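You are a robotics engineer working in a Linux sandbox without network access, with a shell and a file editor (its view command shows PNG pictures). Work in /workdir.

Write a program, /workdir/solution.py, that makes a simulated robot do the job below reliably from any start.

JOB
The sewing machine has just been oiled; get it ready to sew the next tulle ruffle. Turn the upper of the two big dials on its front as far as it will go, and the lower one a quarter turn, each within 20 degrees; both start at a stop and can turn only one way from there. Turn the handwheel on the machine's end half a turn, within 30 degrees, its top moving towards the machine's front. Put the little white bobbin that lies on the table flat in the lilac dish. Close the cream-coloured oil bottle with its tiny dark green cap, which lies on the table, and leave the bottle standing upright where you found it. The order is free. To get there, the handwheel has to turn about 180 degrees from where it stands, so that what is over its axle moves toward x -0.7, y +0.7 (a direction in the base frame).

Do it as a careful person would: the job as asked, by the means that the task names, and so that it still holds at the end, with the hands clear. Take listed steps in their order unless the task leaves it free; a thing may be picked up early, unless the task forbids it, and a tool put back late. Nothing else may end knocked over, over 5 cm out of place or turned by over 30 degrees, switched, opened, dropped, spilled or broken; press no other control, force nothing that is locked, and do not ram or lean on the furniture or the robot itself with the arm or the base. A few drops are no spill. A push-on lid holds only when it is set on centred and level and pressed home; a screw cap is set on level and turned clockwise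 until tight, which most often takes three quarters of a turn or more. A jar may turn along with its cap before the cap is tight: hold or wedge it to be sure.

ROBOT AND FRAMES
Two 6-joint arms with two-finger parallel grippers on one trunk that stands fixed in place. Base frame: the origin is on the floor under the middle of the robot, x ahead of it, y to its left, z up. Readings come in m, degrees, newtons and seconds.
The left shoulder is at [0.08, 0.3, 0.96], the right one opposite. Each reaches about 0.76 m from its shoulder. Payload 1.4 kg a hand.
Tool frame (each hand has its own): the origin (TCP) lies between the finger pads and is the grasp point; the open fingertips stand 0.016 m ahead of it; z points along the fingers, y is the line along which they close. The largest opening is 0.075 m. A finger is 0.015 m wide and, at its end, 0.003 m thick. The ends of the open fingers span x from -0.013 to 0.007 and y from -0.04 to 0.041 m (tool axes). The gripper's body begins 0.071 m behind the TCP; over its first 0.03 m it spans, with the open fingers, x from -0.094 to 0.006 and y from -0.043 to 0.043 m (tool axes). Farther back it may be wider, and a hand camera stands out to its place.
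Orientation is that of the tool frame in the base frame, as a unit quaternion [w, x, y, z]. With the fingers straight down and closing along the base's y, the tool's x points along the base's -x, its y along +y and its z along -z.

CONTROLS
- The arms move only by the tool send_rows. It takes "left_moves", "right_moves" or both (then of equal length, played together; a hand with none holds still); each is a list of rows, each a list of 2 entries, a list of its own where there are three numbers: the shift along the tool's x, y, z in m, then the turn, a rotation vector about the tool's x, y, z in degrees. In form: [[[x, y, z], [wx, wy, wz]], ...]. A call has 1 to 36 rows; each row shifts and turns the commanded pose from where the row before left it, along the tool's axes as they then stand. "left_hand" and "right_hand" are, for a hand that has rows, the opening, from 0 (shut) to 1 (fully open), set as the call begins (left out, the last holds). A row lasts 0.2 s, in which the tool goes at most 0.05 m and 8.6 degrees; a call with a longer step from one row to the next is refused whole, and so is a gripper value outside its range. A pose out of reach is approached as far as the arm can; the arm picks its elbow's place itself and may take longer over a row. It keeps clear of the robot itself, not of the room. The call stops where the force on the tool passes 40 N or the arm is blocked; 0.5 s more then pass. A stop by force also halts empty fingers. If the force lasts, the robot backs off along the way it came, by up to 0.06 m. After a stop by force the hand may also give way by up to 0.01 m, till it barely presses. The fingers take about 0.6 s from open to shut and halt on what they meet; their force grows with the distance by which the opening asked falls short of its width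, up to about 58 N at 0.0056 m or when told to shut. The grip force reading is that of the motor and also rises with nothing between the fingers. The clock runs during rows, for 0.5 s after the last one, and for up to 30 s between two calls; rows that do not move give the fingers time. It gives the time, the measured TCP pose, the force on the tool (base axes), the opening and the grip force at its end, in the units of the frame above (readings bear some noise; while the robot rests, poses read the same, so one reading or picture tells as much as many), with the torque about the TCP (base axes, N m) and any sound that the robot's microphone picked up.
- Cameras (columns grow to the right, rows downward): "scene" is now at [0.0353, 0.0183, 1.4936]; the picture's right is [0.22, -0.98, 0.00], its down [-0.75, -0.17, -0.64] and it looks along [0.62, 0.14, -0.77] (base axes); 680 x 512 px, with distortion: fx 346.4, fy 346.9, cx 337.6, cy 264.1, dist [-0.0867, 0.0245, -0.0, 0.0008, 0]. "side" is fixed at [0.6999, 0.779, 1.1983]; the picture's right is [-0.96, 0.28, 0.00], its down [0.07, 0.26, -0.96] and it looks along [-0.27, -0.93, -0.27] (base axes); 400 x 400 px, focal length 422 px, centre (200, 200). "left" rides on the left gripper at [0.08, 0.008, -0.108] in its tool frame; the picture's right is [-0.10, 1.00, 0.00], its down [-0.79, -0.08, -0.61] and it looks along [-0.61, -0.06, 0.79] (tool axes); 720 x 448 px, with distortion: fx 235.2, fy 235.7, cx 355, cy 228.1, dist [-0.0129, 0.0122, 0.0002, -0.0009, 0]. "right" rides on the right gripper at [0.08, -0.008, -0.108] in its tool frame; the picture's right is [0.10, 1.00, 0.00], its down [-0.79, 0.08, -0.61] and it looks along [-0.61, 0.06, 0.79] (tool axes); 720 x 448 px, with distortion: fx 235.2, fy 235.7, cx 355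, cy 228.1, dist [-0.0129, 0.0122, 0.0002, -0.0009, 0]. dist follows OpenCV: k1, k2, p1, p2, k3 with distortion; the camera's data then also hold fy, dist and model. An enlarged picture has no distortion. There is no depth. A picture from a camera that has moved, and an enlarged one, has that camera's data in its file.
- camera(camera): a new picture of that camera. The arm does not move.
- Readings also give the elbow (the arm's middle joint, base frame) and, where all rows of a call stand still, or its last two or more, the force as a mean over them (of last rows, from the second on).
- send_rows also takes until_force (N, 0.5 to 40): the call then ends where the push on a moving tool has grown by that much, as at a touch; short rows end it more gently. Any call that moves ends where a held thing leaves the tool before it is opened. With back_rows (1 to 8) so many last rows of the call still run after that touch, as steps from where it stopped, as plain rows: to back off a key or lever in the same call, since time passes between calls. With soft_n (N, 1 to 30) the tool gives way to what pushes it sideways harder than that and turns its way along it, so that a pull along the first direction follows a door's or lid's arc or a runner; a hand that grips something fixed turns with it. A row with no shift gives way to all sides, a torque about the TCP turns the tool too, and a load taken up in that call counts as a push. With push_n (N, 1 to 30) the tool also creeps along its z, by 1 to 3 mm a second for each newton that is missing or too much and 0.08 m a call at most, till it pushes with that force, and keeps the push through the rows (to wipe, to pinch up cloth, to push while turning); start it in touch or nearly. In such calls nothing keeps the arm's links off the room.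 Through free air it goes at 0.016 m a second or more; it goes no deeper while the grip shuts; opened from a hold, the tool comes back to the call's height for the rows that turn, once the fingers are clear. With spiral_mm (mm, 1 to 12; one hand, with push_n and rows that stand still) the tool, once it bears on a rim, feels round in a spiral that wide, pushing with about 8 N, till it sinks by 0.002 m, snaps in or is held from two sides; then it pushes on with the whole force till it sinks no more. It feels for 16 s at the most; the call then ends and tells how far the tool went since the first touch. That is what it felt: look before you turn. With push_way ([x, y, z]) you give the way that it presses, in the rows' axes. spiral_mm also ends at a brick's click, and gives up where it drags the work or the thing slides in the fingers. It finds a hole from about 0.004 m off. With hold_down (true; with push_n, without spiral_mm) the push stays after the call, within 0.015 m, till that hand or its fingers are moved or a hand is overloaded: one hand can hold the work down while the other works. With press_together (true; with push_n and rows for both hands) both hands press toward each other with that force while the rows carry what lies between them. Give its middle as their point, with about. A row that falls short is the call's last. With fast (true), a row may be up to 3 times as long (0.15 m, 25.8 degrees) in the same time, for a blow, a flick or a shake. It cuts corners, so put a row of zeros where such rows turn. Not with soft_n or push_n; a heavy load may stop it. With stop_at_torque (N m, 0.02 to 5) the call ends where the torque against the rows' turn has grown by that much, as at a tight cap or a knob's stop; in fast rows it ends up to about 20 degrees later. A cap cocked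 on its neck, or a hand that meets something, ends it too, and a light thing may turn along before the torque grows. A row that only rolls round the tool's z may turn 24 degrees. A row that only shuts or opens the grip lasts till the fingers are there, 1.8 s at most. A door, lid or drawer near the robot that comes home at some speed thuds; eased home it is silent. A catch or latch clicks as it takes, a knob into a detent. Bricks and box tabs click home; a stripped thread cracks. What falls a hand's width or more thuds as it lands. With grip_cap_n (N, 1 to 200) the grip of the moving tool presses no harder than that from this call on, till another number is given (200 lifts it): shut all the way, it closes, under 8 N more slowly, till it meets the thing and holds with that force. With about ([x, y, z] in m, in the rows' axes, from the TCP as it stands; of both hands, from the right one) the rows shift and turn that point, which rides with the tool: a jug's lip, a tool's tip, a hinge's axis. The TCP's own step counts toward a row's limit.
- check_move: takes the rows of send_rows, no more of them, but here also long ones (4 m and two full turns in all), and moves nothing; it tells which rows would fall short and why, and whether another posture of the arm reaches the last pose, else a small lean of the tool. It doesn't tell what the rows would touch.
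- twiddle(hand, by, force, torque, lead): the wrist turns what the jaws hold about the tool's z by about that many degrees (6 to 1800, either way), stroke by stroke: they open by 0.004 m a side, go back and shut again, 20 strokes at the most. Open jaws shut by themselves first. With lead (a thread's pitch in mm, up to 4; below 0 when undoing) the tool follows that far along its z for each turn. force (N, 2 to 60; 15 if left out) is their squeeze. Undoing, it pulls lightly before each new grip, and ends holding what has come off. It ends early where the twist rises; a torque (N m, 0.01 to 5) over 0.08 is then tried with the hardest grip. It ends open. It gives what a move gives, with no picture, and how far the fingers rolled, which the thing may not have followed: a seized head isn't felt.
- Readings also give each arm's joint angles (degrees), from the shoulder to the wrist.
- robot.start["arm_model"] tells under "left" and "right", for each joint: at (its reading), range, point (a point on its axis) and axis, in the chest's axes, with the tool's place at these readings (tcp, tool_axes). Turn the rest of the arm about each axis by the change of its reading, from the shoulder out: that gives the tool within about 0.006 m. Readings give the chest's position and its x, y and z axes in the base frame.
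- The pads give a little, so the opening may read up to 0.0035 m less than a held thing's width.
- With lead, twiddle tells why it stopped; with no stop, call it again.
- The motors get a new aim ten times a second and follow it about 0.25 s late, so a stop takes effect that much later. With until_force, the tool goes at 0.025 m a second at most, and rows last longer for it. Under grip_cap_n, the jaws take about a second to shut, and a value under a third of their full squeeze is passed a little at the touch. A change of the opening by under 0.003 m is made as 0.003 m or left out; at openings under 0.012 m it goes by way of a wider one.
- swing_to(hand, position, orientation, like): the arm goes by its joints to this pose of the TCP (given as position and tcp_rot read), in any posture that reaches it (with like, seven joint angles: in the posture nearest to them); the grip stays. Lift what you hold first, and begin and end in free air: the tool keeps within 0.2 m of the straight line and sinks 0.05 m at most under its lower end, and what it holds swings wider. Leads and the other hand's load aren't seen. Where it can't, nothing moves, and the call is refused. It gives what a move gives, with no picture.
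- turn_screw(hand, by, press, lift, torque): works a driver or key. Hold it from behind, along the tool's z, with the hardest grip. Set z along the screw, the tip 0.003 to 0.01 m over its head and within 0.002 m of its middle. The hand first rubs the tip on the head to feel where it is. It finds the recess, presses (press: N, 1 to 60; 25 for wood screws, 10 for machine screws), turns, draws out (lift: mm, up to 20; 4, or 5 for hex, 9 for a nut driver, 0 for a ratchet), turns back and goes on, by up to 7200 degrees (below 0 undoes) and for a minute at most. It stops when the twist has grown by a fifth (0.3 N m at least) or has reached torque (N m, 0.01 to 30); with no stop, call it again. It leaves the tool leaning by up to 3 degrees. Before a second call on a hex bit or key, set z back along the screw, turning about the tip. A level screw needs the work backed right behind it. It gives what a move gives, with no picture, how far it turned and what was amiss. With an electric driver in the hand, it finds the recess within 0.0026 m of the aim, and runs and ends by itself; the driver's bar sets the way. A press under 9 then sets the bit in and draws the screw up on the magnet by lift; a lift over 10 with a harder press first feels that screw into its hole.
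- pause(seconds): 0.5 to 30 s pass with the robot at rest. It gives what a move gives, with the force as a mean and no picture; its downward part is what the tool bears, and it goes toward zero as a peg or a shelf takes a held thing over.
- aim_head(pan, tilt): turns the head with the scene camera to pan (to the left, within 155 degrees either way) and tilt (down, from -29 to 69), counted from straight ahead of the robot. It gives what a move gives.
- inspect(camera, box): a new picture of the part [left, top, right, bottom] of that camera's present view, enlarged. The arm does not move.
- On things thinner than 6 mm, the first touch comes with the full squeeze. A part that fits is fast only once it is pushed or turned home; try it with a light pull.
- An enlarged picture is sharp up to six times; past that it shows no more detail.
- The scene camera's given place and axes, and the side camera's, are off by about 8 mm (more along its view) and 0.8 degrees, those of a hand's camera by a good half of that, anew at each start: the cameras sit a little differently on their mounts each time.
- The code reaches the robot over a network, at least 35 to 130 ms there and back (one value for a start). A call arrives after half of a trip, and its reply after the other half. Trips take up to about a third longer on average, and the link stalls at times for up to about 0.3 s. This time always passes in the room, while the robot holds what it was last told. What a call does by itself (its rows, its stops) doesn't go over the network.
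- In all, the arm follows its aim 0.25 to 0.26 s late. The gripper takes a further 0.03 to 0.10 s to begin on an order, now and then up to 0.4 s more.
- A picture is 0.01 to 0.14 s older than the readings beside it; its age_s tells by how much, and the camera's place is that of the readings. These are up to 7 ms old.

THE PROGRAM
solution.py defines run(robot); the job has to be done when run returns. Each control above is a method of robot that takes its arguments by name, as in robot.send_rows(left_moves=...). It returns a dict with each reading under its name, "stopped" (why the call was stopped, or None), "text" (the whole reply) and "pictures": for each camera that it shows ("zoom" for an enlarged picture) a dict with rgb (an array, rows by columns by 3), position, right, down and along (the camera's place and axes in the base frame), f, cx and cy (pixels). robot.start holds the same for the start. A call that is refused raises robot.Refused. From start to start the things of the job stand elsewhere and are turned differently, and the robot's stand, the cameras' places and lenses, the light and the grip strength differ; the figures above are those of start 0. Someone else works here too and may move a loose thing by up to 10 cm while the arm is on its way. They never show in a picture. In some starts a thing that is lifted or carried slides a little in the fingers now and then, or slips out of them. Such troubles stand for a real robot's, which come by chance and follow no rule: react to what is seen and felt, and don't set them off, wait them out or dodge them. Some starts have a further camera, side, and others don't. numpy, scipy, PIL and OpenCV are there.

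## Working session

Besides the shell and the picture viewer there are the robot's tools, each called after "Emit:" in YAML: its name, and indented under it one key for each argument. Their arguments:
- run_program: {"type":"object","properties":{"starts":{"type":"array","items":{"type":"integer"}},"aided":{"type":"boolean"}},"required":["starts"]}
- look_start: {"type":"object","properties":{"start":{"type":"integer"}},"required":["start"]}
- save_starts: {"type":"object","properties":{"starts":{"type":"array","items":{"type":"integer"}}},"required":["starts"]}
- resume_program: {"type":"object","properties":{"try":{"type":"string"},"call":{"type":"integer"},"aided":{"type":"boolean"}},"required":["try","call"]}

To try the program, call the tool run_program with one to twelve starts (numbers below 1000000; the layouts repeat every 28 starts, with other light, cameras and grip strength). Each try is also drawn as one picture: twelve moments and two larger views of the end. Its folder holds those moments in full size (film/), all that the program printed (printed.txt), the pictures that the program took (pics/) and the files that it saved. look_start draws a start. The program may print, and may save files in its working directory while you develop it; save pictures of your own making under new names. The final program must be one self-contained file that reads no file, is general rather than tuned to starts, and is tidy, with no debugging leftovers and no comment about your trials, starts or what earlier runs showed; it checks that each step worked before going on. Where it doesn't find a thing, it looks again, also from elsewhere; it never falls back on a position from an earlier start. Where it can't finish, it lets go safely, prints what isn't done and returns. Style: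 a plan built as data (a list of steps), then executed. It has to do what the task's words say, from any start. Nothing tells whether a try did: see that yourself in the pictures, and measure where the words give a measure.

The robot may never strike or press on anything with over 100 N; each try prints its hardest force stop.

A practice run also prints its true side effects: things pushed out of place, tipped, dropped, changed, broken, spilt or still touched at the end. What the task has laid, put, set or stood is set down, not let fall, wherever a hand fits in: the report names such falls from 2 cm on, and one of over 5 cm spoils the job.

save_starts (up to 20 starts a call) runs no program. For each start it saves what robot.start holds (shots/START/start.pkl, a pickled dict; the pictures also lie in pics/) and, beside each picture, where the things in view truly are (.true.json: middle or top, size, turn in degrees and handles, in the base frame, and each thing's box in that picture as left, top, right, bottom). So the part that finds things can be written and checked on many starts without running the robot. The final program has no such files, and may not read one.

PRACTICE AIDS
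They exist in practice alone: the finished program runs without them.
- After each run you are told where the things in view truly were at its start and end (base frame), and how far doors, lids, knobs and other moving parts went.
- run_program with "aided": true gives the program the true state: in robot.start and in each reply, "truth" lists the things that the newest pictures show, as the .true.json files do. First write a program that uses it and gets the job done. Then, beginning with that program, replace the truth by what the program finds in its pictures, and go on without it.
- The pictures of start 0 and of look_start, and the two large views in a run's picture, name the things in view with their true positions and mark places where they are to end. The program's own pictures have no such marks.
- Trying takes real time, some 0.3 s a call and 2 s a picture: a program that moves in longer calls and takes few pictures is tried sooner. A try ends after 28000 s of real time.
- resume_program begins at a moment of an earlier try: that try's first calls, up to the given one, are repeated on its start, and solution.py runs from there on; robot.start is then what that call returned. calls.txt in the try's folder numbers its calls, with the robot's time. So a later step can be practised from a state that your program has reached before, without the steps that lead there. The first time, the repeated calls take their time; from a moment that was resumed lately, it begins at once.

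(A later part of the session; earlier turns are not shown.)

```bash
cd /workdir && sed -n 420,900p solution.py
```

```text
        place = (view.position + self.shift - read_point) @ read_axes + self.mount_error
        return replace(view, position=point + axes @ place, axes=axes @ read_axes.T @ view.axes)

    def calibrate(self, view, fitted):
        """Correct the errors in the likeliest way, given a hand view and where its camera has proved to be."""
        rotation = fitted.axes @ view.axes.T
        point, axes = fitted.position + rotation @ (self.point - view.position), rotation @ self.axes
        jacobian, error = self.linearise(self.joints, point, axes)
        effects = np.hstack([jacobian, np.eye(6, 3)]) * self.DOUBT
        self.offset = self.offset + (self.DOUBT * (np.linalg.pinv(effects) @ error))[:6]
        self.shift = self.shift + point - self.point


# ---------------------------------------------------------------- calibration

def fingertip_error(view, point, axes, width):
    """How far the hand camera sits from its given place, from the outlines of the open fingers."""
    corner, pitch = np.array([0.006, 0.0, 0.016]), 1e-4
    camera = (view.position - point) @ axes
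    sight = unit((corner - camera) * [1, 0, 1])
    upward = np.array([sight[2], 0, -sight[0]])
    across, along = np.arange(-0.012, 0.012, pitch), np.arange(0.01, -0.014, -pitch)
    found = []
    for sign in (-1, 1):
        outward = np.array([0, sign, 0])
        patch = corner + (width / 2 + across[None, :, None]) * outward + along[:, None, None] * upward
        grey = view.sample(view.rgb.mean(2), point + patch @ axes.T, 255)
        finger, backdrop = np.percentile(grey[-40:], 15), np.percentile(grey[:40], 30)
        labels, count = ndimage.label(grey < (finger + backdrop) / 2)
        if backdrop < 1.2 * finger or not count:
            return None
        outline = labels == np.bincount(labels.ravel())[1:].argmax() + 1
        top = outline.any(1).argmax()
        if not 0 < top < len(along) - 20:
            return None
        inner = outline[top + 10:top + 20].argmax(1).mean()
        found.append(corner + (width / 2 + across[0] + inner * pitch) * outward + along[top] * upward)
    span = found[1] - found[0]
    error = corner - camera - (np.mean(found, 0) - camera) * width / np.linalg.norm(span)
    return error if abs(span @ upward) < 0.003 and np.linalg.norm(error) < 0.015 else None


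def wood_grain(view, points):
    """The table's grain as seen from above, with even contrast, and where it is visible."""
    colour = view.sample(view.rgb, points) + 4
    red, green, blue = np.moveaxis(blur(colour, 1), -1, 0)
    wood = ndimage.binary_erosion((red > 1.3 * blue) & (red > 1.1 * green) & (red > 25), iterations=2)
    level = np.log(colour[..., 0] + colour[..., 1])

    def mean(image, sigma):
        return blur(image * wood, sigma) / (blur(wood, sigma) + 1e-3)

    detail = mean(level, 1) - mean(level, 5)
    return (wood * detail / np.sqrt(mean(detail ** 2, 8) + 1e-5)).astype(np.float32), wood


def register(view, reference):
    """Correct a hand view's camera so that it sees the table's grain where the reference does."""
    xs, ys, half = np.arange(0.08, 0.85, 0.0015), np.arange(-0.3, 0.5, 0.0015), 18
    points = grid(xs, ys, [TABLE]).reshape(len(xs), len(ys), 3)
    known, known_wood = wood_grain(reference, points)
    fitted = view
    for reach, slack in ((32, 6.0), (8, 1.5), (4, 1.0)):
        seen, seen_wood = wood_grain(fitted, points)
        padded = np.pad(known, reach)
        pixels, places = [], []
        for i, j in grid(np.arange(half, len(xs) - half, 14), np.arange(half, len(ys) - half, 14)):
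            patch = np.s_[i - half:i + half + 1, j - half:j + half + 1]
            if seen_wood[patch].mean() < 0.6 or known_wood[patch].mean() < 0.3:
                continue
            around = padded[i - half:i + half + 2 * reach + 1, j - half:j + half + 2 * reach + 1]
            match = cv2.matchTemplate(around, seen[patch], cv2.TM_CCORR_NORMED)
            a, b = np.unravel_index(match.argmax(), match.shape)
            if match[a, b] > 0.5 and 0 < min(a, b) and max(a, b) < 2 * reach:
                lines = np.array([match[a - 1:a + 2, b], match[a, b - 1:b + 2]])
                peak = [a, b] + (lines[:, 2] - lines[:, 0]) / (2 * lines @ [-1, 2, -1] + 1e-9)
                pixels.append(fitted.project(points[i, j]))
                places.append(points[i, j] + np.r_[peak - reach, 0] * 0.0015)
        if len(places) < 12:
            return None

        def misses(x):
            moved = view.moved(x[:3] / 1000, rotation_matrix(x[3:]))
            return 1000 * (moved.at_height(pixels, TABLE) - places)[:, :2]

        x = np.r_[1000 * (fitted.position - view.position), rotation_vector(fitted.axes @ view.axes.T)]
        for scale in (3 * slack, slack):
            x = minimise(lambda x: np.r_[misses(x).ravel(), x[:3] / 15, x[3:] / 4], x, scale)
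        fitted = view.moved(x[:3] / 1000, rotation_matrix(x[3:]))
    agreeing = np.linalg.norm(misses(x), axis=1) < 1.5
    return fitted if agreeing.sum() >= 15 and agreeing.mean() > 0.6 else None


# ---------------------------------------------------------------- round things

@dataclass(frozen=True)
class Colour:
    """Ranges of coolness, pinkness and lightness, as logarithms relative to the table's wood."""
    coolness: tuple
    pinkness: tuple
    lightness: tuple

    def likeness(self, view):
        low, high = np.array([self.coolness, self.pinkness, self.lightness], np.float32).T
        depth = np.minimum(view.tones - low, high - view.tones) / np.float32([0.16, 0.1, 0.25])
        return np.clip(depth.min(-1) + 0.5, 0, 1)


WOOD = Colour((-0.6, 0.35), (-0.2, 0.3), (-1.2, 0.8))
WHITE = Colour((0.5, 1.1), (-0.08, 0.26), (0.1, 2.0))
LILAC = Colour((0.5, 1.2), (0.21, 0.7), (-0.5, 0.9))
CREAM = Colour((0.25, 0.68), (-0.25, 0.1), (0.15, 2.0))
GREEN = Colour((0.35, 1.5), (-1.0, -0.04), (-2.8, 0.1))
DARK = Colour((-3.0, 3.0), (-3.0, 3.0), (-5.0, 0.1))
BLACK = Colour((0.4, 1.3), (-0.1, 0.4), (-3.0, -0.3))


@dataclass(frozen=True)
class Shape:
    """A round thing: its colours, its radius at some heights, and rings that show a telltale colour."""
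    name: str
    colours: tuple
    profile: tuple
    telltales: tuple
    axis = UP

    def foot(self, place):
        return place

    def edge(self, eye):
        """Points and outward normals of the outline seen from a place, in axes near, sideways and along."""
        radii, heights = np.array([(0, self.profile[0][1]), *self.profile, (0, self.profile[-1][1])]).T
        spread = radii[:-1] * np.diff(heights) + np.diff(radii) * (eye[2] - heights[:-1])
        bearings = np.arccos(np.clip(spread / (np.diff(heights) * eye[0] + 1e-12), -1, 1))
        knots = np.stack([np.repeat(radii, 2)[1:-1], np.repeat(heights, 2)[1:-1], np.repeat(bearings, 2)], -1)
        radius, height, bearing = np.concatenate(np.linspace(knots[:-1], knots[1:], 60, False, axis=1)).T
        points = np.stack([radius * np.cos(bearing), radius * np.sin(bearing), height], -1)
        sights = unit(eye - points)
        normals = np.cross(np.diff(points, axis=0), sights[1:])
        lengths = np.cumsum(np.linalg.norm(normals, axis=1) * (points[1:, 1] > 1e-6))
        chosen = np.searchsorted(lengths, np.arange(0.5, lengths[-1] / self.spacing) * self.spacing)
        points, normals = points[chosen], unit(normals[chosen])
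        rays = points[:, None] + np.linspace(-3, 3, 60)[:, None] * self.radius * sights[chosen, None]
        inside = np.interp(rays[..., 2], heights, radii, 0, 0) - np.linalg.norm(rays[..., :2], axis=-1)
        visible = inside.max(1) < 0.01 * self.radius
        return [np.vstack([half[visible], half[visible] * [1, -1, 1]]) for half in (points, normals)]

    @property
    def spacing(self):
        return self.radius / 8

    @property
    def radius(self):
        return max(radius for radius, _ in self.profile)

    @property
    def middle(self):
        return (self.profile[0][1] + self.profile[-1][1]) / 2

    def outline(self, foot, axis, eye):
        """Points and outward normals of the outline, for any array of places."""
        side = unit(np.cross(axis, eye - foot))
        axes = np.stack(np.broadcast_arrays(np.cross(side, axis), side, axis), -2)
        points, normals = self.edge(apply(axes, eye - foot).reshape(-1, 3).mean(0))
        return foot[..., None, :] + points @ axes, normals @ axes


@dataclass(frozen=True)
class Toppled(Shape):
    """A round thing on its side, its top towards a heading. Its place is on the table, under its middle."""
    heading: float

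    @property
    def axis(self):
        (radius, _), (upper_radius, height) = self.profile[:2]
        return turn(UP, self.heading) @ unit([height, 0, upper_radius - radius])

    def foot(self, place):
        return place + self.radius * UP - self.middle * self.axis * [1, 1, 0]

    def outline(self, place, _, eye):
        return super().outline(self.foot(place), self.axis, eye)


BOBBIN = Shape('bobbin', (WHITE,), ((0.0101, 0.0), (0.0101, 0.0118)), ((DARK, 0.0005, 0.0118), (WHITE, 0.007, 0.0118)))
DISH = Shape('dish', (LILAC,), ((0.034, 0.021), (0.034, 0.021)), ((LILAC, 0.028, 0.021),))
SAUCER = Shape('saucer', (WHITE,), ((0.073, 0.027), (0.073, 0.027)), ((WHITE, 0.05, 0.027),))
BOTTLE = Shape('oil bottle', (CREAM, WHITE, GREEN),
               ((0.0215, 0.0), (0.0215, 0.0982), (0.0196, 0.1053), (0.0105, 0.1121), (0.0105, 0.1225),
                (0.0051, 0.1256), (0.0017, 0.137)),
               ((CREAM, 0.012, 0.108), (GREEN, 0.02, 0.018)))
CAP = Shape('cap', (GREEN,), ((0.0067, 0.0), (0.0049, 0.0113), (0.004, 0.015)), ((GREEN, 0.002, 0.011),))


def contrast(view, shape, feet):
    """How well an upright shape stands out from the wood at each of some places, from 0 to 1."""
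    like = np.max([colour.likeness(view) for colour in shape.colours], 0)
    around = WOOD.likeness(view)
    apart = np.maximum(around, 0.4 * (1 - like))
    points, normals = shape.outline(feet, UP, view.position)
    gaps = np.maximum(np.array([0.12, 0.35]) * shape.radius, view.pixel_size(feet.reshape(-1, 3).mean(0)))
    return np.mean([view.sample(like * (1 - around / 2), points - gap * normals)
                    * view.sample(apart, points + gap * normals, 0.4) for gap in gaps], (0, -1))


def search(view, shape):
    """The likeliest place of an upright shape's foot on the table, by its colours, and its score."""
    stride = max(int(0.1 * shape.radius / np.linalg.norm(view.position - WORKSPACE) * view.focal[0]), 1)
    level = shape.telltales[0][2]
    pixels = grid(*(np.arange(0, size, stride) for size in view.size))
    feet = view.at_height(pixels, TABLE + level) - level * UP
    feet = feet[(np.linalg.norm(feet - WORKSPACE, axis=1) < 0.5) & (view.rays(pixels)[:, 2] < 0)]
    scores = np.ones(len(feet))
    for colour, radius, level in shape.telltales:
        seen = view.sample(colour.likeness(view), feet[:, None] + ring(radius, 8) + level * UP).mean(1)
        scores *= np.minimum(seen / (0.2 if shape.radius > radius > 0.9 * shape.radius else 0.8), 1)
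        feet, scores = feet[scores > 0.3], scores[scores > 0.3]
    if not len(feet):
        return None, 0.0
    scores *= np.concatenate([contrast(view, shape, part) for part in np.array_split(feet, len(feet) // 4000 + 1)])
    return feet[scores.argmax()], scores.max()


def strongest_edges(view, points, normals, reach):
    """Pixels of the sharpest change of colour across an outline, and how sharp it is."""
    steps = np.linspace(-reach, reach, 25)
    colours = view.sample(view.smooth, points[:, None] + steps[:, None] * normals[:, None], np.nan)
    slopes = np.nan_to_num(np.linalg.norm(colours[:, 2:] - colours[:, :-2], axis=-1))
    peaks = np.maximum(slopes - 0.7 * slopes.max(1, keepdims=True), 0)
    peaks *= np.abs(np.arange(23) - slopes.argmax(1)[:, None]) <= 3
    shifts = peaks @ steps[1:-1] / (peaks.sum(1) + 1e-9)
    return view.project(points + shifts[:, None] * normals), slopes.max(1)


def edge_match(view, points, normals, shifts, slack):
    """How much of an outline lies on edges that run its way, give or take some pixels, for each of some shifts."""
    right, down = unit(view.project(points + 1e-4 * normals) - view.project(points)).T
    edges = view.sample(blur(view.edges, slack), points + shifts[:, None])
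    return (edges[..., 0] @ (right ** 2 - down ** 2) + edges[..., 1] @ (2 * right * down)) / len(points)


def trace(view, shape, foot, freedom, axis=UP, tilt=0.0, hidden=lambda points: np.False_):
    """Fit a shape to the edges in a view; it may shift by about the rows of freedom and tilt by up to some degrees.

    Returns the foot, the axis and how well the visible outline matches, from 0 to 1.
    """
    pixel, pivot = view.pixel_size(foot + 1.6 * shape.middle * axis), 1.6 * shape.middle * axis

    def pose(x):
        rotation = rotation_matrix(tilt * np.tanh(x[3:] / 2))
        return foot + x[:3] @ freedom + pivot - rotation @ pivot, rotation

    def outline(x):
        place, rotation = pose(x)
        points, normals = shape.outline(place, rotation @ axis, view.position)
        shown = view.shows(points, 3) & ~hidden(points)
        return points[shown], normals[shown]

    def refine(x):
        for reach in np.maximum(np.array([0.08, 0.05, 0.05]) * shape.radius, 3 * pixel):
            (place, rotation), (points, normals) = pose(x), outline(x)
            if len(points) < 10:
                return 0.0, x
            pixels, sharpness = strongest_edges(view, points, normals, reach)
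            seen = sharpness >= 0.08 * np.percentile(sharpness, 80)
            ways = unit(view.project(points + 1e-4 * normals) - view.project(points)) * 3 * pixel / reach

            def misses(x, local=(points - place) @ rotation):
                place, rotation = pose(x)
                return np.r_[np.sum((view.project(place + local @ rotation.T) - pixels) * ways, -1)[seen], x / 2]

            x = minimise(misses, x, step=0.003)
        return edge_match(view, *outline(x), np.zeros((1, 3)), 1.0)[0], x

    points, normals = outline(np.zeros(6))
    if len(points) < 10:
        return foot, axis, 0.0
    pitch = max(0.06 * shape.radius / pixel, 1.5)
    counts = [round(np.abs(view.project(points + way) - view.project(points)).max() / pitch) for way in freedom]
    tries = grid(*(np.arange(-count, count + 1) / max(count, 1) for count in counts))
    matches = edge_match(view, points, normals, tries @ freedom, pitch / 2).reshape(2 * np.array(counts) + 1)
    order = np.argsort(-matches.max((0, 1)))[:4]
    starts = [tries.reshape(-1, 2 * counts[2] + 1, 3)[matches[..., depth].argmax(), depth] for depth in order]
    match, x = max((refine(np.r_[start, 0, 0, 0]) for start in starts), key=lambda result: result[0])
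    place, rotation = pose(x)
    return place, rotation @ axis, match


# ---------------------------------------------------------------- the sewing machine

@dataclass
class Frame:
    """A place with its axes. The machine's stands on the floor under the handwheel: front, end, up."""
    origin: np.ndarray
    axes: np.ndarray

    def at(self, local):
        return self.origin + np.asarray(local) @ self.axes.T

    def local(self, points):
        return (points - self.origin) @ self.axes


def lettering(*strokes):
    """Points along pen strokes on the machine's front, given as sideways and upward mm in turn."""
    points = []
    for stroke in strokes:
        corners = np.reshape(stroke, (-1, 2))
        lengths = np.r_[0, np.cumsum(np.linalg.norm(np.diff(corners, axis=0), axis=1))]
        marks = np.linspace(0, lengths[-1], int(lengths[-1]) + 2)
        points.append(np.stack([0 * marks] + [np.interp(marks, lengths, column) for column in corners.T], -1))
    return np.vstack(points) / 1000


@dataclass(eq=False)
class Knob:
    """A turning control in the machine's frame, with the ink on its face at angle zero.

    The fingers take it across a width, that deep behind its face and at one of some leans to its axle:
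    by its rib if the width is small, else by its rim.
    """
    name: str
    centre: np.ndarray
    axis: np.ndarray
    width: float
    depth: float
    leans: np.ndarray
    ink: np.ndarray

    @property
    def ribbed(self):
        return self.width < 0.01

    @property
    def opening(self):
        return 0.02 if self.ribbed else FULL_OPENING

    def marks(self, angle):
        return self.centre + self.ink @ np.swapaxes(turn(self.axis, angle), -1, -2)


FRONT, END = np.eye(3)[:2]
UPPER_DIAL = Knob('upper dial', np.array([0.0867, -0.069, 0.971]), FRONT, 0.058, 0.012, np.r_[-70:71:10], lettering(
    [-1.9, 21.4, 0.5, 22.8, 0.5, 16.6], [-2, 16.6, 2.6, 16.6],
    [17.2, 12.4, 18.5, 12.7, 19.7, 11.8, 20.1, 10.4, 19.4, 9.3, 18, 9.3, 15.5, 10.2, 13.4, 10.3, 15.3, 6.4],
    [15.8, -6.7, 14.5, -7.1, 13.8, -8.6, 14, -10.2, 15.2, -10.7, 16.7, -10.2, 17.2, -11.7, 18.5, -12.2,
     19.8, -11.2, 20.1, -9.8, 19.4, -8.9],
    [-2.5, -17.8, 2.7, -17.8, -0.8, -22.7, -1.1, -16.1]))
LOWER_DIAL = Knob('lower dial', np.array([0.0892, -0.066, 0.873]), FRONT, 0.007, 0.004, np.r_[-25:26:5], lettering(
    [0, 20, 0, 28.5], [16.7, 2.8, 19.6, -3, 22.7, 2.9, 25.6, -3, 28.5, 2.8],
    [-2.5, -20, -2.5, -21.5, 3.3, -22.8, -2.5, -24, -2.5, -28.4]))
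HANDWHEEL = Knob('handwheel', np.array([0.0, 0.03, 0.964]), END, 0.074, 0.021, np.r_[-80:-44:5, 45:81:5],
                 grid([0], [-0.0007], np.linspace(0.019, 0.029, 9)))
DIALS = UPPER_DIAL, LOWER_DIAL
WHEEL_RIM = Shape('handwheel', (WHITE,), ((0.0361, -0.029), (0.037, -0.0124), (0.0321, -0.0049), (0.0151, -0.0011)), ())
LABELS = np.vstack([
    [0.0671, -0.069, 1.005] + lettering(
        [-7.6, 8.3, -7.6, 5.3, -5.6, 5.3], [-2.4, 8.2, -4.5, 8.2, -4.5, 5.3, -2.3, 5.3],
        [-1.2, 5.2, -1.2, 8.2, 1.2, 5.2, 1.2, 8.2], [5, 8, 2.7, 7.8, 2.7, 5.7, 5.2, 5.5], [6.2, 8.2, 8.8, 8.2],
        [7.5, 8.2, 7.5, 5.2], [9.9, 8.3, 9.9, 5.2], [12.3, 8.3, 12.3, 5.2], [1.3, 3.2, 3.6, 3.2, 2.4, 1.2]),
    [0.0671, -0.066, 0.92] + lettering(
        [-4.2, 6.6, -6.6, 6.5, -4.1, 4.2, -6.7, 3.8], [-3.1, 6.8, -0.2, 6.8], [-1.7, 6.8, -1.7, 3.4],
        [0.9, 7, 0.9, 3.4], [2, 6.8, 4.9, 6.8], [3.5, 6.8, 3.5, 3.4], [8.8, 6.4, 6, 6.4, 6, 4, 8.8, 4],
        [10.2, 7, 10.2, 3.4], [13, 7, 13, 3.4], [2, 1.8, 4.4, 1.8, 3.2, -0.3])])
PANEL = np.array([0.08, -0.068, 0.93])
SWITCH = np.array([0.044, 0.005, 0.861])
FRONT_HEADING = 135.0


def match_patches(view, patches, origins, axes):
    """How well all patches of a model, each a colour with points, match at each of some origins."""
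    scores = np.ones(len(origins))
    for likeness, points in patches:
        alive = scores > 0.02
        scores[alive] *= view.sample(likeness, origins[alive, None] + points @ axes.T).mean(1)
    return scores


def search_machine(view):
    """The machine's rough frame, from its white end face with the black switch, and the match."""
    black, white = BLACK.likeness(view), WHITE.likeness(view)
    patches = [(black, SWITCH + grid([-0.003, 0.003], [0], [-0.008, 0.008])),
               (white, SWITCH + grid([-0.018, 0.018], [-0.004], [-0.025, 0.0, 0.025])),
               (white, grid([-0.04, 0.0, 0.04], [0.0], [0.835, 0.9, 1.0])),
               (white, grid([0.067], [-0.02, -0.1, -0.2, -0.3], [0.985])),
               (WOOD.likeness(view), grid([0.02, 0.04], [0.02, 0.035], [TABLE]))]
    black_on_white = black * blur(white, 0.015 / view.pixel_size(WORKSPACE)) > 0.2
    switches = view.at_height(np.argwhere(black_on_white)[:, ::-1], SWITCH[2])
    switches = switches[np.linalg.norm(switches[:, :2], axis=1) < 1.1]
    best, frame = 0.0, None
    for heading in FRONT_HEADING + np.arange(-12, 13, 4):
        axes = turn(UP, heading)
        scores = match_patches(view, patches, switches - axes @ SWITCH, axes) * (1 - abs(heading - FRONT_HEADING) / 100)
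        if len(scores) and scores.max() > best:
            best, frame = scores.max(), Frame(switches[scores.argmax()] - axes @ SWITCH, axes)
    return frame, best


def search_sprays(view, machine):
    """Frames of the spray bottles beside the machine, from their white heads; x is the way they spray."""
    white = blur(WHITE.likeness(view), 0.002 / view.pixel_size(WORKSPACE))
    patches = [(white, grid([-0.03, -0.01, 0.01, 0.02], [0], [0.965, 0.983])),
               (white, grid([0.035], [0], [0.967, 0.98])), (white, grid([-0.036], [0], [0.95, 0.965])),
               (white, grid([-0.013], [0], [0.94, 0.92, 0.9, 0.88])),
               (1 - white, grid([-0.05], [0], [0.95, 0.965, 0.98])), (1 - white, grid([0.047], [0], [0.965, 0.98])),
               (1 - white, grid([-0.036], [0], [0.997])), (1 - white, grid([-0.04], [0], [0.93])),
               (1 - white / 2, grid([-0.025, 0.0, 0.025], [0], [0.997])),
               (1 - white, grid([0.04, 0.05], [0], [0.94, 0.95]))]
    origins = machine.at(grid(np.arange(-0.25, 0.3, 0.002), np.arange(0.06, 0.45, 0.002), [0.0]))
    headings = np.arange(0, 360, 10)
    scores = np.array([match_patches(view, patches, origins, turn(UP, heading)) for heading in headings])
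    found = []
    while scores.max() > 0.45:
        k, best = np.unravel_index(scores.argmax(), scores.shape)
        found.append(Frame(origins[best], turn(UP, headings[k])))
        scores[:, np.linalg.norm(origins - origins[best], axis=1) < 0.055] = 0
    return found


def inkiness(view, near):
    """For each pixel, how much darker it is than the light ground around it, if it is part of a thin line."""
    pixel = 1000 * view.pixel_size(near)
    red = blur(view.rgb[..., 0], max(0.6, 0.15 / pixel))
    brush = cv2.getStructuringElement(cv2.MORPH_ELLIPSE, (int(3.5 / pixel) | 1,) * 2)
    paper = cv2.morphologyEx(red, cv2.MORPH_CLOSE, brush)
    return (1 - red / (paper + 1)) * (paper > 0.3 * np.percentile(red, 90))


def read_knob(view, machine, knob, slack=0.0005):
    """A knob's angle from the ink on it, and by what share that beats any quite different angle."""
    centre, angles = machine.at(knob.centre), np.arange(360.0)
    ink = blur(np.clip(inkiness(view, centre) - 0.06, 0, 0.25), slack / view.pixel_size(centre))
    matches = view.sample(ink, machine.at(knob.marks(angles))).mean(1)
    angle = angles[matches.argmax()]
    return angle, 1 - (matches[np.abs(wrap(angles - angle)) > 25].max() + 0.002) / (matches.max() + 0.002)


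def fit_panel(view, machine, reach):
    """Fit the print around the dials: the machine's frame, the dials' angles and each part's match."""
    middle = machine.at(PANEL)
    pixel, ink = 1000 * view.pixel_size(middle), inkiness(view, middle)
    ink = ink > np.clip(0.45 * np.percentile(ink, 99.7), 0.15, 0.25)
    outside, inside = (ndimage.distance_transform_edt(mask) * pixel for mask in (~ink, ink))
    distance = blur(outside + np.maximum(0.4 - inside, 0), 0.25 / pixel)
    nearness = np.exp(-outside ** 2 / 4.5)
    steps, angles = np.arange(-reach, reach + 1e-6, 0.0015), np.arange(0, 360, 8)
    shifts = grid(steps, steps, [-0.6 * reach, 0, 0.6 * reach]) @ view.towards(middle)

    def inked(local):
        return view.sample(nearness, machine.at(local) + shifts.reshape(-1, *[1] * (local.ndim - 1), 3)).mean(-1)

    scores = inked(LABELS[::3]) - 0.5 * inked(LABELS[::3] + 0.009 * UP)
    best = np.argsort(-scores)[:300]
    shifts, scores, turns = shifts[best], scores[best], []
    for dial in DIALS:
        matches = inked(dial.marks(angles)[:, ::2])
        scores += matches.max(1) - np.median(matches, 1)
        turns.append(angles[matches.argmax(1)])

    def frame(x):
        axes = rotation_matrix(x[3:6]) @ machine.axes
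        return Frame(middle + x[:3] / 1000 - axes @ PANEL, axes)

    def misses(x):
        parts = [LABELS] + [dial.marks(angle) for dial, angle in zip(DIALS, x[6:])]
        return [view.sample(distance, frame(x).at(part), 5.0) for part in parts]

    x = np.r_[1000 * shifts[scores.argmax()], 0, 0, 0, np.array(turns)[:, scores.argmax()]]
    for slack in (1.5, 0.6, 0.6):
        x = minimise(lambda x: np.r_[np.concatenate(misses(x)), x[:3] / 15, x[3:6] / 4], x, slack)
        x[6:] = [read_knob(view, frame(x), dial, slack / 1000)[0] for dial in DIALS]
    return frame(x), x[6:], np.array([np.mean(part < 1.0) for part in misses(x)])


# ---------------------------------------------------------------- keeping clear

BASE = Frame(np.zeros(3), np.eye(3))
PARKED = {'left': np.array([-50.0, -35, 145, -20, 90, 0]), 'right': np.array([-10.0, -35, 145, -20, 90, 0])}
FINGER_BALLS = np.array([
    (0.002, 0.012, 0.004), (0.002, 0.0, 0.004), (-0.008, 0.0, 0.004), (0.001, -0.015, 0.006), (-0.02, -0.015, 0.006),
    (0.0, -0.035, 0.009), (-0.02, -0.035, 0.009), (-0.04, -0.035, 0.009), (-0.005, -0.058, 0.013),
```

```bash
cd /workdir && sed -n 900,1330p solution.py
```

```text
    (0.0, -0.035, 0.009), (-0.02, -0.035, 0.009), (-0.04, -0.035, 0.009), (-0.005, -0.058, 0.013),
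    (-0.03, -0.058, 0.013), (-0.055, -0.058, 0.013), (-0.085, -0.062, 0.01)])
HAND_BALLS = np.array(
    [(x, y, -0.085, 0.018) for x in (-0.01, -0.044, -0.078) for y in (-0.028, 0.028)]
    + [(-0.044, 0.0, z, 0.033) for z in (-0.11, -0.14, -0.17)]
    + [(x, 0.0, -0.122, 0.01) for x in (0.01, 0.035, 0.06)])


@dataclass
class Block:
    """A box in a frame, with its edges along z rounded."""
    frame: Frame
    low: tuple
    high: tuple
    rounding: float = 0.0

    def distance(self, points):
        local = self.frame.local(points)
        beyond = np.maximum(self.low - local, local - self.high)
        flat = beyond[..., :2] + self.rounding
        sideways = np.linalg.norm(np.maximum(flat, 0), axis=-1) + np.minimum(flat.max(-1), 0) - self.rounding
        return (np.hypot(np.maximum(sideways, 0), np.maximum(beyond[..., 2], 0))
                + np.minimum(np.maximum(sideways, beyond[..., 2]), 0))


class Heap:
    """The black cloth in front of the machine, taken to rise from its edge towards its middle."""

    def __init__(self, view, machine):
        self.corner, self.pitch = np.array([0.0, -0.3]), 0.005
        xs, ys = self.corner[:, None] + self.pitch * np.arange(220)
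        points = grid(xs, ys, [TABLE + 0.01]).reshape(len(xs), len(ys), 3)
        front, end, _ = np.moveaxis(machine.local(points), -1, 0)
        black = blur(view.sample(BLACK.likeness(view), points), 1.5) > 0.4
        black &= (front > 0.1) & (end < 0.05) & (points[..., 0] > 0.2)
        labels, _ = ndimage.label(ndimage.binary_fill_holes(ndimage.binary_closing(black, iterations=3)))
        cloth = labels == np.bincount(labels.ravel(), minlength=2)[1:].argmax() + 1
        self.inside = self.pitch * (ndimage.distance_transform_edt(cloth) - ndimage.distance_transform_edt(~cloth))

    def distance(self, points):
        cells = np.moveaxis((points[..., :2] - self.corner) / self.pitch, -1, 0)
        inside = ndimage.map_coordinates(self.inside, cells, order=1, mode='nearest')
        above = points[..., 2] - TABLE - np.clip(0.015 + 0.6 * inside, 0.015, 0.105)
        return np.where(inside > 0, above, np.hypot(inside, np.maximum(above, 0)))


def post(foot, radius, height, axes=np.eye(3)):
    return Block(Frame(foot, axes), (-radius, -radius, 0), (radius, radius, height), radius)


def machine_blocks(machine):
    def knob(control, radius, depth, proud):
        axis = machine.axes @ control.axis
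        axes = np.stack([UP, np.cross(axis, UP), axis], 1)
        return [post(machine.at(control.centre) - depth * axis, radius, depth + proud, axes)]

    return {'machine': [Block(machine, (-0.06, -0.38, TABLE), (0.067, 0.0, 1.022), 0.01),
                        Block(machine, (-0.07, -0.38, TABLE), (0.09, 0.003, 0.828), 0.01),
                        Block(machine, (-0.045, -0.38, 1.0), (0.045, -0.01, 1.04)),
                        Block(machine, (-0.045, -0.2, 1.0), (-0.01, -0.085, 1.1)),
                        Block(machine, (0.035, 0.0, 0.845), (0.053, 0.009, 0.877))],
            UPPER_DIAL.name: knob(UPPER_DIAL, 0.029, 0.02, 0.005),
            LOWER_DIAL.name: knob(LOWER_DIAL, 0.037, 0.022, 0.005),
            HANDWHEEL.name: knob(HANDWHEEL, 0.037, 0.03, 0.0)}


def spray_blocks(frame):
    return [Block(frame, (-0.04, -0.04, TABLE), (0.014, 0.04, 0.89), 0.026),
            Block(frame, (-0.033, -0.028, 0.89), (0.007, 0.028, 0.93), 0.019),
            Block(frame, (-0.043, -0.014, 0.92), (0.042, 0.014, 0.982), 0.005)]


def body_balls(arm, joints, width):
    """Centres and radii of balls that cover the fingers (first), the hand and the forearm."""
    x, z, radius = np.repeat(FINGER_BALLS, 2, 0).T
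    fingers = np.stack([x, np.tile([-1, 1], len(FINGER_BALLS)) * (width / 2 + radius), z, radius], -1)
    hand = np.vstack([fingers, HAND_BALLS, np.r_[arm.mount.position + [0.007, 0, -0.01], 0.021]])
    point, axes, pivots, spindles = arm.chain(joints)
    outward = np.sign(np.sum(spindles[..., 4, :] * (pivots[..., 4, :] - pivots[..., 5, :]), -1, keepdims=True))
    forearm = [pivots[..., 3, :] + share * (pivots[..., 2, :] - pivots[..., 3, :]) for share in (0, 0.25, 0.5, 0.75, 1)]
    links = np.stack([pivots[..., 4, :] + 0.025 * outward * spindles[..., 4, :]] + forearm, -2)
    centres = point[..., None, :] + hand[:, :3] @ np.swapaxes(axes, -1, -2)
    return np.concatenate([centres, links], -2), np.r_[hand[:, 3], 0.04, [0.045] * 5]


class Room:
    """What the arms must keep clear of, by name, and ways around it."""

    def __init__(self):
        self.blocks = {'table': [Block(BASE, (0.1, -0.6, 0.0), (1.5, 1.5, TABLE))]}
        self.robot = [Block(BASE, (-0.3, -0.43, 0.0), (0.163, 0.43, 0.863)),
                      post(np.array([0.085, 0.3, 0.0]), 0.04, 1.03), post(np.array([0.085, -0.3, 0.0]), 0.04, 1.03)]

    def distance(self, points, skip=()):
        return np.min([block.distance(points) for name, blocks in self.blocks.items() if name not in skip
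                       for block in blocks], 0)

    def clearance(self, arm, joints, width=None, touch=()):
        """The gap to the nearest obstacle in each posture; the fingers' ends may meet those in touch."""
        width = arm.width if width is None else width
        centres, radii = body_balls(arm, joints, width)
        gaps = np.concatenate([self.distance(centres[..., :16, :], touch), self.distance(centres[..., 16:, :])], -1)
        as_read = body_balls(arm, joints - arm.offset, width)[0] - arm.shift
        return (np.min([gaps] + [block.distance(as_read) for block in self.robot], 0) - radii).min(-1)

    def way_out(self, arm, joints):
        """Postures in which an arm gets ever more room, from a given one on."""
        steps = grid(*[[-1, 0, 1]] * 6)
        steps = 3 * unit(steps[np.isin(np.abs(steps).sum(1), (1, 2))])
        way, gap = [joints], self.clearance(arm, joints)
        while gap < 0.045 and len(way) < 13:
            options = way[-1] + steps
            gaps = self.clearance(arm, options) - ~arm.allowed(options, slack=10)
            way.append(options[gaps.argmax()])
            gap = gaps.max()
        return way[:0:-2]

    def route(self, arm, goal, margin=0.025):
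        """Postures to pass through on the shortest clear way to a goal, the goal included."""
        ends = np.array([arm.joints, goal])
        points, axes = arm.forward(ends)
        end_gaps = self.clearance(arm, ends)
        nodes = [ends, [PARKED[arm.side]]]
        for end, point, facing in zip(ends, points, axes):
            ways = grid([0, 0.04, 0.1, 0.18], [0, 0.04, 0.1, 0.2])[1:] @ [-facing[:, 2], UP]
            joints, reached = arm.inverse(point + ways, facing, end)
            nodes += [joints[reached], *self.way_out(arm, end)]
        nodes = np.vstack(nodes)
        nodes = np.vstack([nodes, [nodes[0] + share * (nodes[1] - nodes[0]) + lift
                                   for share in (0.3, 0.7) for lift in ([0, -20, 0, 0, 0, 0], [0, -30, 20, 0, 0, 0])]])

        def clear(a, b):
            path = np.linspace(a, b, int(np.abs(a - b).max() / 1.5) + 3)
            away = np.linalg.norm(arm.forward(path)[0][:, None] - points, axis=-1)
            needed = np.minimum((end_gaps - 0.003 + 0.08 * away).min(1), margin)
            return np.all(self.clearance(arm, path) >= needed)

        queue, settled = [(0.0, 0.0, [0])], set()
        while queue:
            _, cost, way = heapq.heappop(queue)
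            if way[-1] in settled or len(way) > 1 and not clear(nodes[way[-2]], nodes[way[-1]]):
                continue
            if way[-1] == 1:
                return nodes[way[1:]]
            settled.add(way[-1])
            for k in set(range(len(nodes))) - settled:
                further = cost + 10 + np.linalg.norm(nodes[k] - nodes[way[-1]])
                heapq.heappush(queue, (further + np.linalg.norm(nodes[k] - goal), further, way + [k]))
        if margin > 0.01:
            return self.route(arm, goal, 0.005)
        raise Trouble(f'the {arm.side} arm has no clear way')

    def travel(self, arm, goal, speed=0.2):
        arm.anchor()
        for joints in self.route(arm, goal):
            arm.follow(joints, speed)


# ---------------------------------------------------------------- the workbench

HEAD_POSES = [(5, 58), (15, 52), (-8, 52)]
TILES = grid([0.6, 0.3], [-0.12, 0.14, 0.38], [TABLE])
WOOD_VIEWS = {'left': [((0.42, 0.15, 0.95), -20, 60), ((0.36, 0.25, 0.95), 0, 60), ((0.46, 0.1, 0.97), -40, 70)],
              'right': [((0.42, 0.08, 0.95), 40, 60), ((0.36, 0.15, 0.95), 60, 60), ((0.46, 0.0, 0.97), 20, 70)]}
LOOKOUTS = {'left': [((0.3, 0.2, 0.92), 60, 100), ((0.3, 0.25, 0.95), -10, 85), ((0.52, 0.05, 0.95), -45, 65),
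                     ((0.4, -0.05, 0.97), -60, 70)],
            'right': [((0.32, 0.0, 0.95), 50, 80), ((0.58, -0.12, 0.95), 15, 55), ((0.45, -0.2, 0.97), 10, 70)]}


class Bench:
    """The robot and what it has seen and done. The head camera's view of the table is the common frame."""

    def __init__(self, robot):
        self.robot, self.room = robot, Room()
        self.arms = [Arm(robot, side) for side in PARKED]
        self.wide = self.reference = self.machine = None
        self.places, self.poses, self.calibrations, self.pinches = {}, {}, {}, defaultdict(list)
        self.first_angles, self.angles, self.stopped, self.visits = {}, {}, set(), defaultdict(int)
        self.cap_holds = False

    def glance(self, point=None, span=None):
        """A picture from the head, enlarged around a point if one is given."""
        if point is None:
            return View.of(self.robot.camera(camera='scene')['pictures']['scene'])
        view = View.of(self.robot.inspect(camera='scene', box=self.wide.box_around(point, span))['pictures']['zoom'])
        if self.reference:
            view.wood = self.reference.wood
        return view

    def park(self):
        """Fold the arms away, and return them to their calibration on the table."""
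        for arm in self.arms:
            if np.abs(arm.joints - PARKED[arm.side]).max() > 10:
                self.room.travel(arm, PARKED[arm.side])
            arm.offset, arm.shift = self.calibrations.get(arm, (np.zeros(6), np.zeros(3)))

    def reachable(self, arm, points, axes, margin=0.015, width=None, touch=()):
        """Postures for an array of poses, and which of them are reached and clear."""
        joints, reached = arm.inverse(points, axes)
        return joints, reached & (self.room.clearance(arm, joints, width, touch) > margin)

    def visit(self, arm, points, axes):
        """Go to the first of some poses that is reached and clear."""
        joints, usable = self.reachable(arm, points, axes)
        if not usable.any():
            raise Trouble(f'the {arm.side} arm has no room to work')
        self.room.travel(arm, joints.reshape(-1, 6)[usable.argmax()])

    def tour(self, arm, stations):
        """Take a hand to each of some stations that it can get to, and yield there."""
        for point, heading, dip in stations:
            with suppress(Trouble):
                self.visit(arm, point + np.array([[0.0], [0.04]]) * UP, pointing(heading, dip))
                yield

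    def register(self, arm):
        """Calibrate an arm on the table's grain."""
        for _ in self.tour(arm, WOOD_VIEWS[arm.side]):
            view = arm.look()
            fitted = register(view, self.reference)
            if fitted:
                arm.calibrate(view, fitted)
                self.calibrations[arm] = arm.offset, arm.shift
                break
        self.park()

    def note(self, shape, foot):
        self.places[shape] = foot
        self.room.blocks[shape.name] = [post(foot, radius, height) for (radius, _), (_, height)
                                        in zip(shape.profile, shape.profile[1:])]

    def spot(self, shape, view, look):
        """Search a view for a thing, confirm it in a closer picture and note its pose; once handled, it may lie."""
        foot, score = search(view, shape)
        if score < 0.15:
            return False
        close = look(foot + shape.middle * UP, 0.04 + 3 * max(shape.radius, shape.middle))
        poses = [shape] + [Toppled(**vars(shape), heading=h) for h in range(0, 360, 10) if self.pinches[shape]]
        fits = {pose: trace(close, pose, foot, np.diag([0.01, 0.01, 0.0])) for pose in poses}
        pose = max(fits, key=lambda pose: fits[pose][2] + 0.03 * (pose is shape))
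        foot, _, match = fits[pose]
        if match < 0.45 or pose is not shape and contrast(close, pose, foot) < 0.55:
            return False
        self.note(shape, foot)
        self.poses[shape] = pose
        return True

    def spot_from_head(self, shape):
        areas = [(self.places[shape], 0.35)] if shape in self.places else []
        areas += [(WORKSPACE, 0.6)] + [(tile, 0.36) for tile in TILES]
        return any(self.spot(shape, self.glance(*area), self.glance) for area in areas)

    def find(self, shape):
        """The place of a thing on the table, as the head sees it or else one of the hands."""
        if self.spot_from_head(shape):
            return self.places[shape]
        for arm in self.arms:
            found = any(self.spot(shape, arm.look(), arm.look) for _ in self.tour(arm, LOOKOUTS[arm.side]))
            self.park()
            if found:
                return self.places[shape]
        raise Trouble(f'the {shape.name} is nowhere to be seen')

    def spot_machine(self, rough):
        """Fit the print on the machine's front near a rough frame, and note where the machine stands."""
        view = self.glance(rough.at([0.05, -0.03, 0.92]), 0.24)
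        fitted, _, matches = fit_panel(view, rough, 0.012)
        if matches.min() < 0.6:
            return False
        axes = turn(UP, np.degrees(np.arctan2(fitted.axes[1, 0], fitted.axes[0, 0])))
        self.machine = Frame(view.at_height(view.project(fitted.at(PANEL)), PANEL[2]) - axes @ PANEL, axes)
        self.room.blocks.update(machine_blocks(self.machine))
        return True

    def find_machine(self, view):
        if self.machine and self.spot_machine(self.machine):
            return True
        rough, score = search_machine(view)
        return score > 0.1 and self.spot_machine(rough)

    def look_around(self):
        """Bring the obstacles up to date, and calibrate any arm that still needs it."""
        view = self.glance()
        self.find_machine(view)
        sprays = search_sprays(view, self.machine)
        self.room.blocks['sprays'] = [block for frame in sprays for block in spray_blocks(frame)]
        for shape in SAUCER, DISH, BOTTLE:
            if shape not in self.places or contrast(view, shape, self.places[shape]) < 0.3:
                self.spot(shape, view, self.glance)
        for arm in self.arms:
            if arm not in self.calibrations:
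                self.register(arm)


def clear_view(bench):
    """Fold both arms out of the head's view and measure where the hand cameras sit."""
    for arm in bench.arms:
        arm.anchor()
        arm.slide(arm.point + 0.08 * UP, speed=0.2)
        for roll in (0, 40, -40):
            arm.follow(PARKED[arm.side] + [0, 0, 0, 0, 0, roll])
            error = fingertip_error(arm.look(arm.point + arm.axes @ FINGERTIP, 0.11), arm.point, arm.axes, arm.width)
            if error is not None:
                arm.mount_error = error
                break


def survey(bench):
    """Measure the machine and the cloth before it."""
    for pan, tilt in HEAD_POSES:
        bench.robot.aim_head(pan=pan, tilt=tilt)
        bench.wide = bench.glance()
        if bench.find_machine(bench.wide):
            bench.reference = bench.glance(WORKSPACE, 0.55)
            bench.room.blocks['cloth'] = [Heap(bench.wide, bench.machine)]
            return
    raise Trouble('the sewing machine is not recognised')


# ---------------------------------------------------------------- turning the knobs

STANDOFF = 0.035
SCALE_END = 180
PANEL_VIEWS = [(0.075, -45, 22), (0.09, -38, 15), (0.08, -32, 28)]


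def grasps(machine, knob, cant, lean, spin):
    """Tool poses on a knob, canted towards one finger, leaning about the line between both and spun about its axle."""
    axis = machine.axes @ knob.axis
    square, pad = np.stack([UP, np.cross(UP, axis), -axis], 1), FINGERTIP / (1 if knob.ribbed else 2)
    tilted = turn([1, 0, 0], cant) @ turn([0, 1, 0], lean)
    axes = turn(axis, spin) @ square @ tilted
    sinks = knob.depth - np.abs(tilted[..., 2, :]) @ (FINGERTIP - pad + [0.007, knob.width / 2, 0])
    return machine.at(knob.centre) - sinks[..., None] * axis - axes @ pad, axes


def plan_stroke(bench, arm, knob, wanted):
    """The best single stroke towards a wanted turn: its worth, its degrees and the tool's poses along it.

    A rim can be taken anywhere and from the side. A rib is taken nearly square on, but lets the lean drift.
    """
    if knob.ribbed:
        options = grid([0, -4, 4, -8, 8, -11, 11], knob.leans, [0, -0.25, 0.25, -0.5, 0.5], [0, 180])
    else:
        options = grid([0], knob.leans, [0], np.arange(0, 360, 5))
    cant, lean, drift, first = options.T[..., None]
    turns = np.arange(0, min(abs(wanted), 100) + 5, 5)
    leans = np.clip(lean + drift * turns, lean.min(), lean.max())
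    angle, way = bench.angles.get(knob, 0.0), np.sign(wanted)
    settings = np.stack(np.broadcast_arrays(cant, 5 * np.round(leans / 5), angle + (first + way * turns) % 360), -1)
    distinct, index = np.unique(settings.reshape(-1, 3), axis=0, return_inverse=True)
    points, axes = grasps(bench.machine, knob, *distinct.T)
    joints, free = bench.reachable(arm, points, axes, 0.007, knob.opening, (knob.name, 'machine'))
    free &= bench.reachable(arm, points - STANDOFF * axes[..., 2], axes, 0.007, knob.opening, (knob.name,))[1]
    stretches = np.where(free, 0.4 * arm.stretch(joints, 40) ** 2, np.inf)[index.reshape(leans.shape)]
    strains = options[:, :3] ** 2 @ [0.4, 0.025 if knob.ribbed else 0.005, 40]
    lengths = np.minimum(turns, abs(wanted))
    worths = np.maximum(200 + lengths - strains[:, None] - np.maximum.accumulate(stretches, 1), 0) * (lengths > 0)
    best, last = np.unravel_index(worths.argmax(), worths.shape)
    path = np.linspace(0, lengths[last], len(turns))
    return worths[best, last], way * lengths[last], grasps(
        bench.machine, knob, cant[best], np.interp(path, turns, leans[best]), angle + first[best] + way * path)


def sight_panel(bench, arm):
    """Calibrate an arm on the print around the dials."""
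    machine = bench.machine
    for _ in bench.tour(arm, [(machine.at(PANEL + [back, 0, 0]), heading, dip) for back, heading, dip in PANEL_VIEWS]):
        for reach in (0.025, 0.008, 0.008):
            view = arm.look(machine.at(PANEL), 0.2)
            seen, _, matches = fit_panel(view, machine, reach)
            rotation = machine.axes @ seen.axes.T
            shift = machine.origin + rotation @ (view.position - seen.origin) - view.position
            if matches.min() < 0.6:
                break
            arm.calibrate(view, view.moved(shift, rotation))
            if np.linalg.norm(shift) < 0.004:
                return
    raise Trouble(f'the {arm.side} camera does not recognise the print around the dials')


def trace_wheel(view, machine, reach):
    """How far from its expected place a view shows the handwheel, or None if its outline is not recognised."""
    centre, axis = machine.at(HANDWHEEL.centre), machine.axes @ HANDWHEEL.axis
    seen, _, match = trace(view, WHEEL_RIM, centre, reach * view.towards(centre), axis, 3)
    return seen - centre if match > 0.35 else None


def sight_wheel(bench, arm):
    """Calibrate an arm on the handwheel's outline."""
    view = arm.look(bench.machine.at(HANDWHEEL.centre - 0.015 * HANDWHEEL.axis), 0.15)
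    shift = trace_wheel(view, bench.machine, 0.035)
    if shift is None:
        raise Trouble('the outline of the handwheel is not recognised')
    arm.calibrate(view, view.moved(-shift, np.eye(3)))


def face_knob(bench, knob, degrees):
    """Bring a hand that can turn a knob before it, and calibrate it there; one that has tried before counts less."""
    def merit(arm):
        return plan_stroke(bench, arm, knob, degrees)[0] - 10 * bench.visits[arm, knob]

    for arm in sorted(bench.arms, key=merit, reverse=True):
        bench.visits[arm, knob] += 1
        try:
            arm.grip(FULL_OPENING)
            if knob in DIALS:
                sight_panel(bench, arm)
            else:
                axes = np.array([pointing(heading, dip) for heading in (15, 0, 30, -15, -30) for dip in (20, 35)])
                bench.visit(arm, bench.machine.at(knob.centre) - np.array([[[0.09]], [[0.12]]]) * axes[..., 2], axes)
                sight_wheel(bench, arm)
            if plan_stroke(bench, arm, knob, degrees)[0]:
                return arm
        except Trouble as trouble:
            print(f'{knob.name}: {trouble}')
        bench.park()
    raise Trouble(f'no hand can take the {knob.name}')


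def read_angle(machine, knob, look):
    """A knob's angle in a new picture, or None if the ink on it is not recognised."""
    if knob is HANDWHEEL:
        view = look(machine.at(knob.centre - 0.01 * knob.axis), 0.12)
        shift = trace_wheel(view, machine, 0.02)
        if shift is None:
            return None
        angle, margin = read_knob(view, Frame(machine.origin + shift, machine.axes), knob, 0.001)
        return angle if margin > 0.3 else None
    _, angles, matches = fit_panel(look(machine.at(PANEL), 0.22), machine, 0.005)
    return angles[DIALS.index(knob)] if min(matches[0], matches[1 + DIALS.index(knob)]) > 0.6 else None
```

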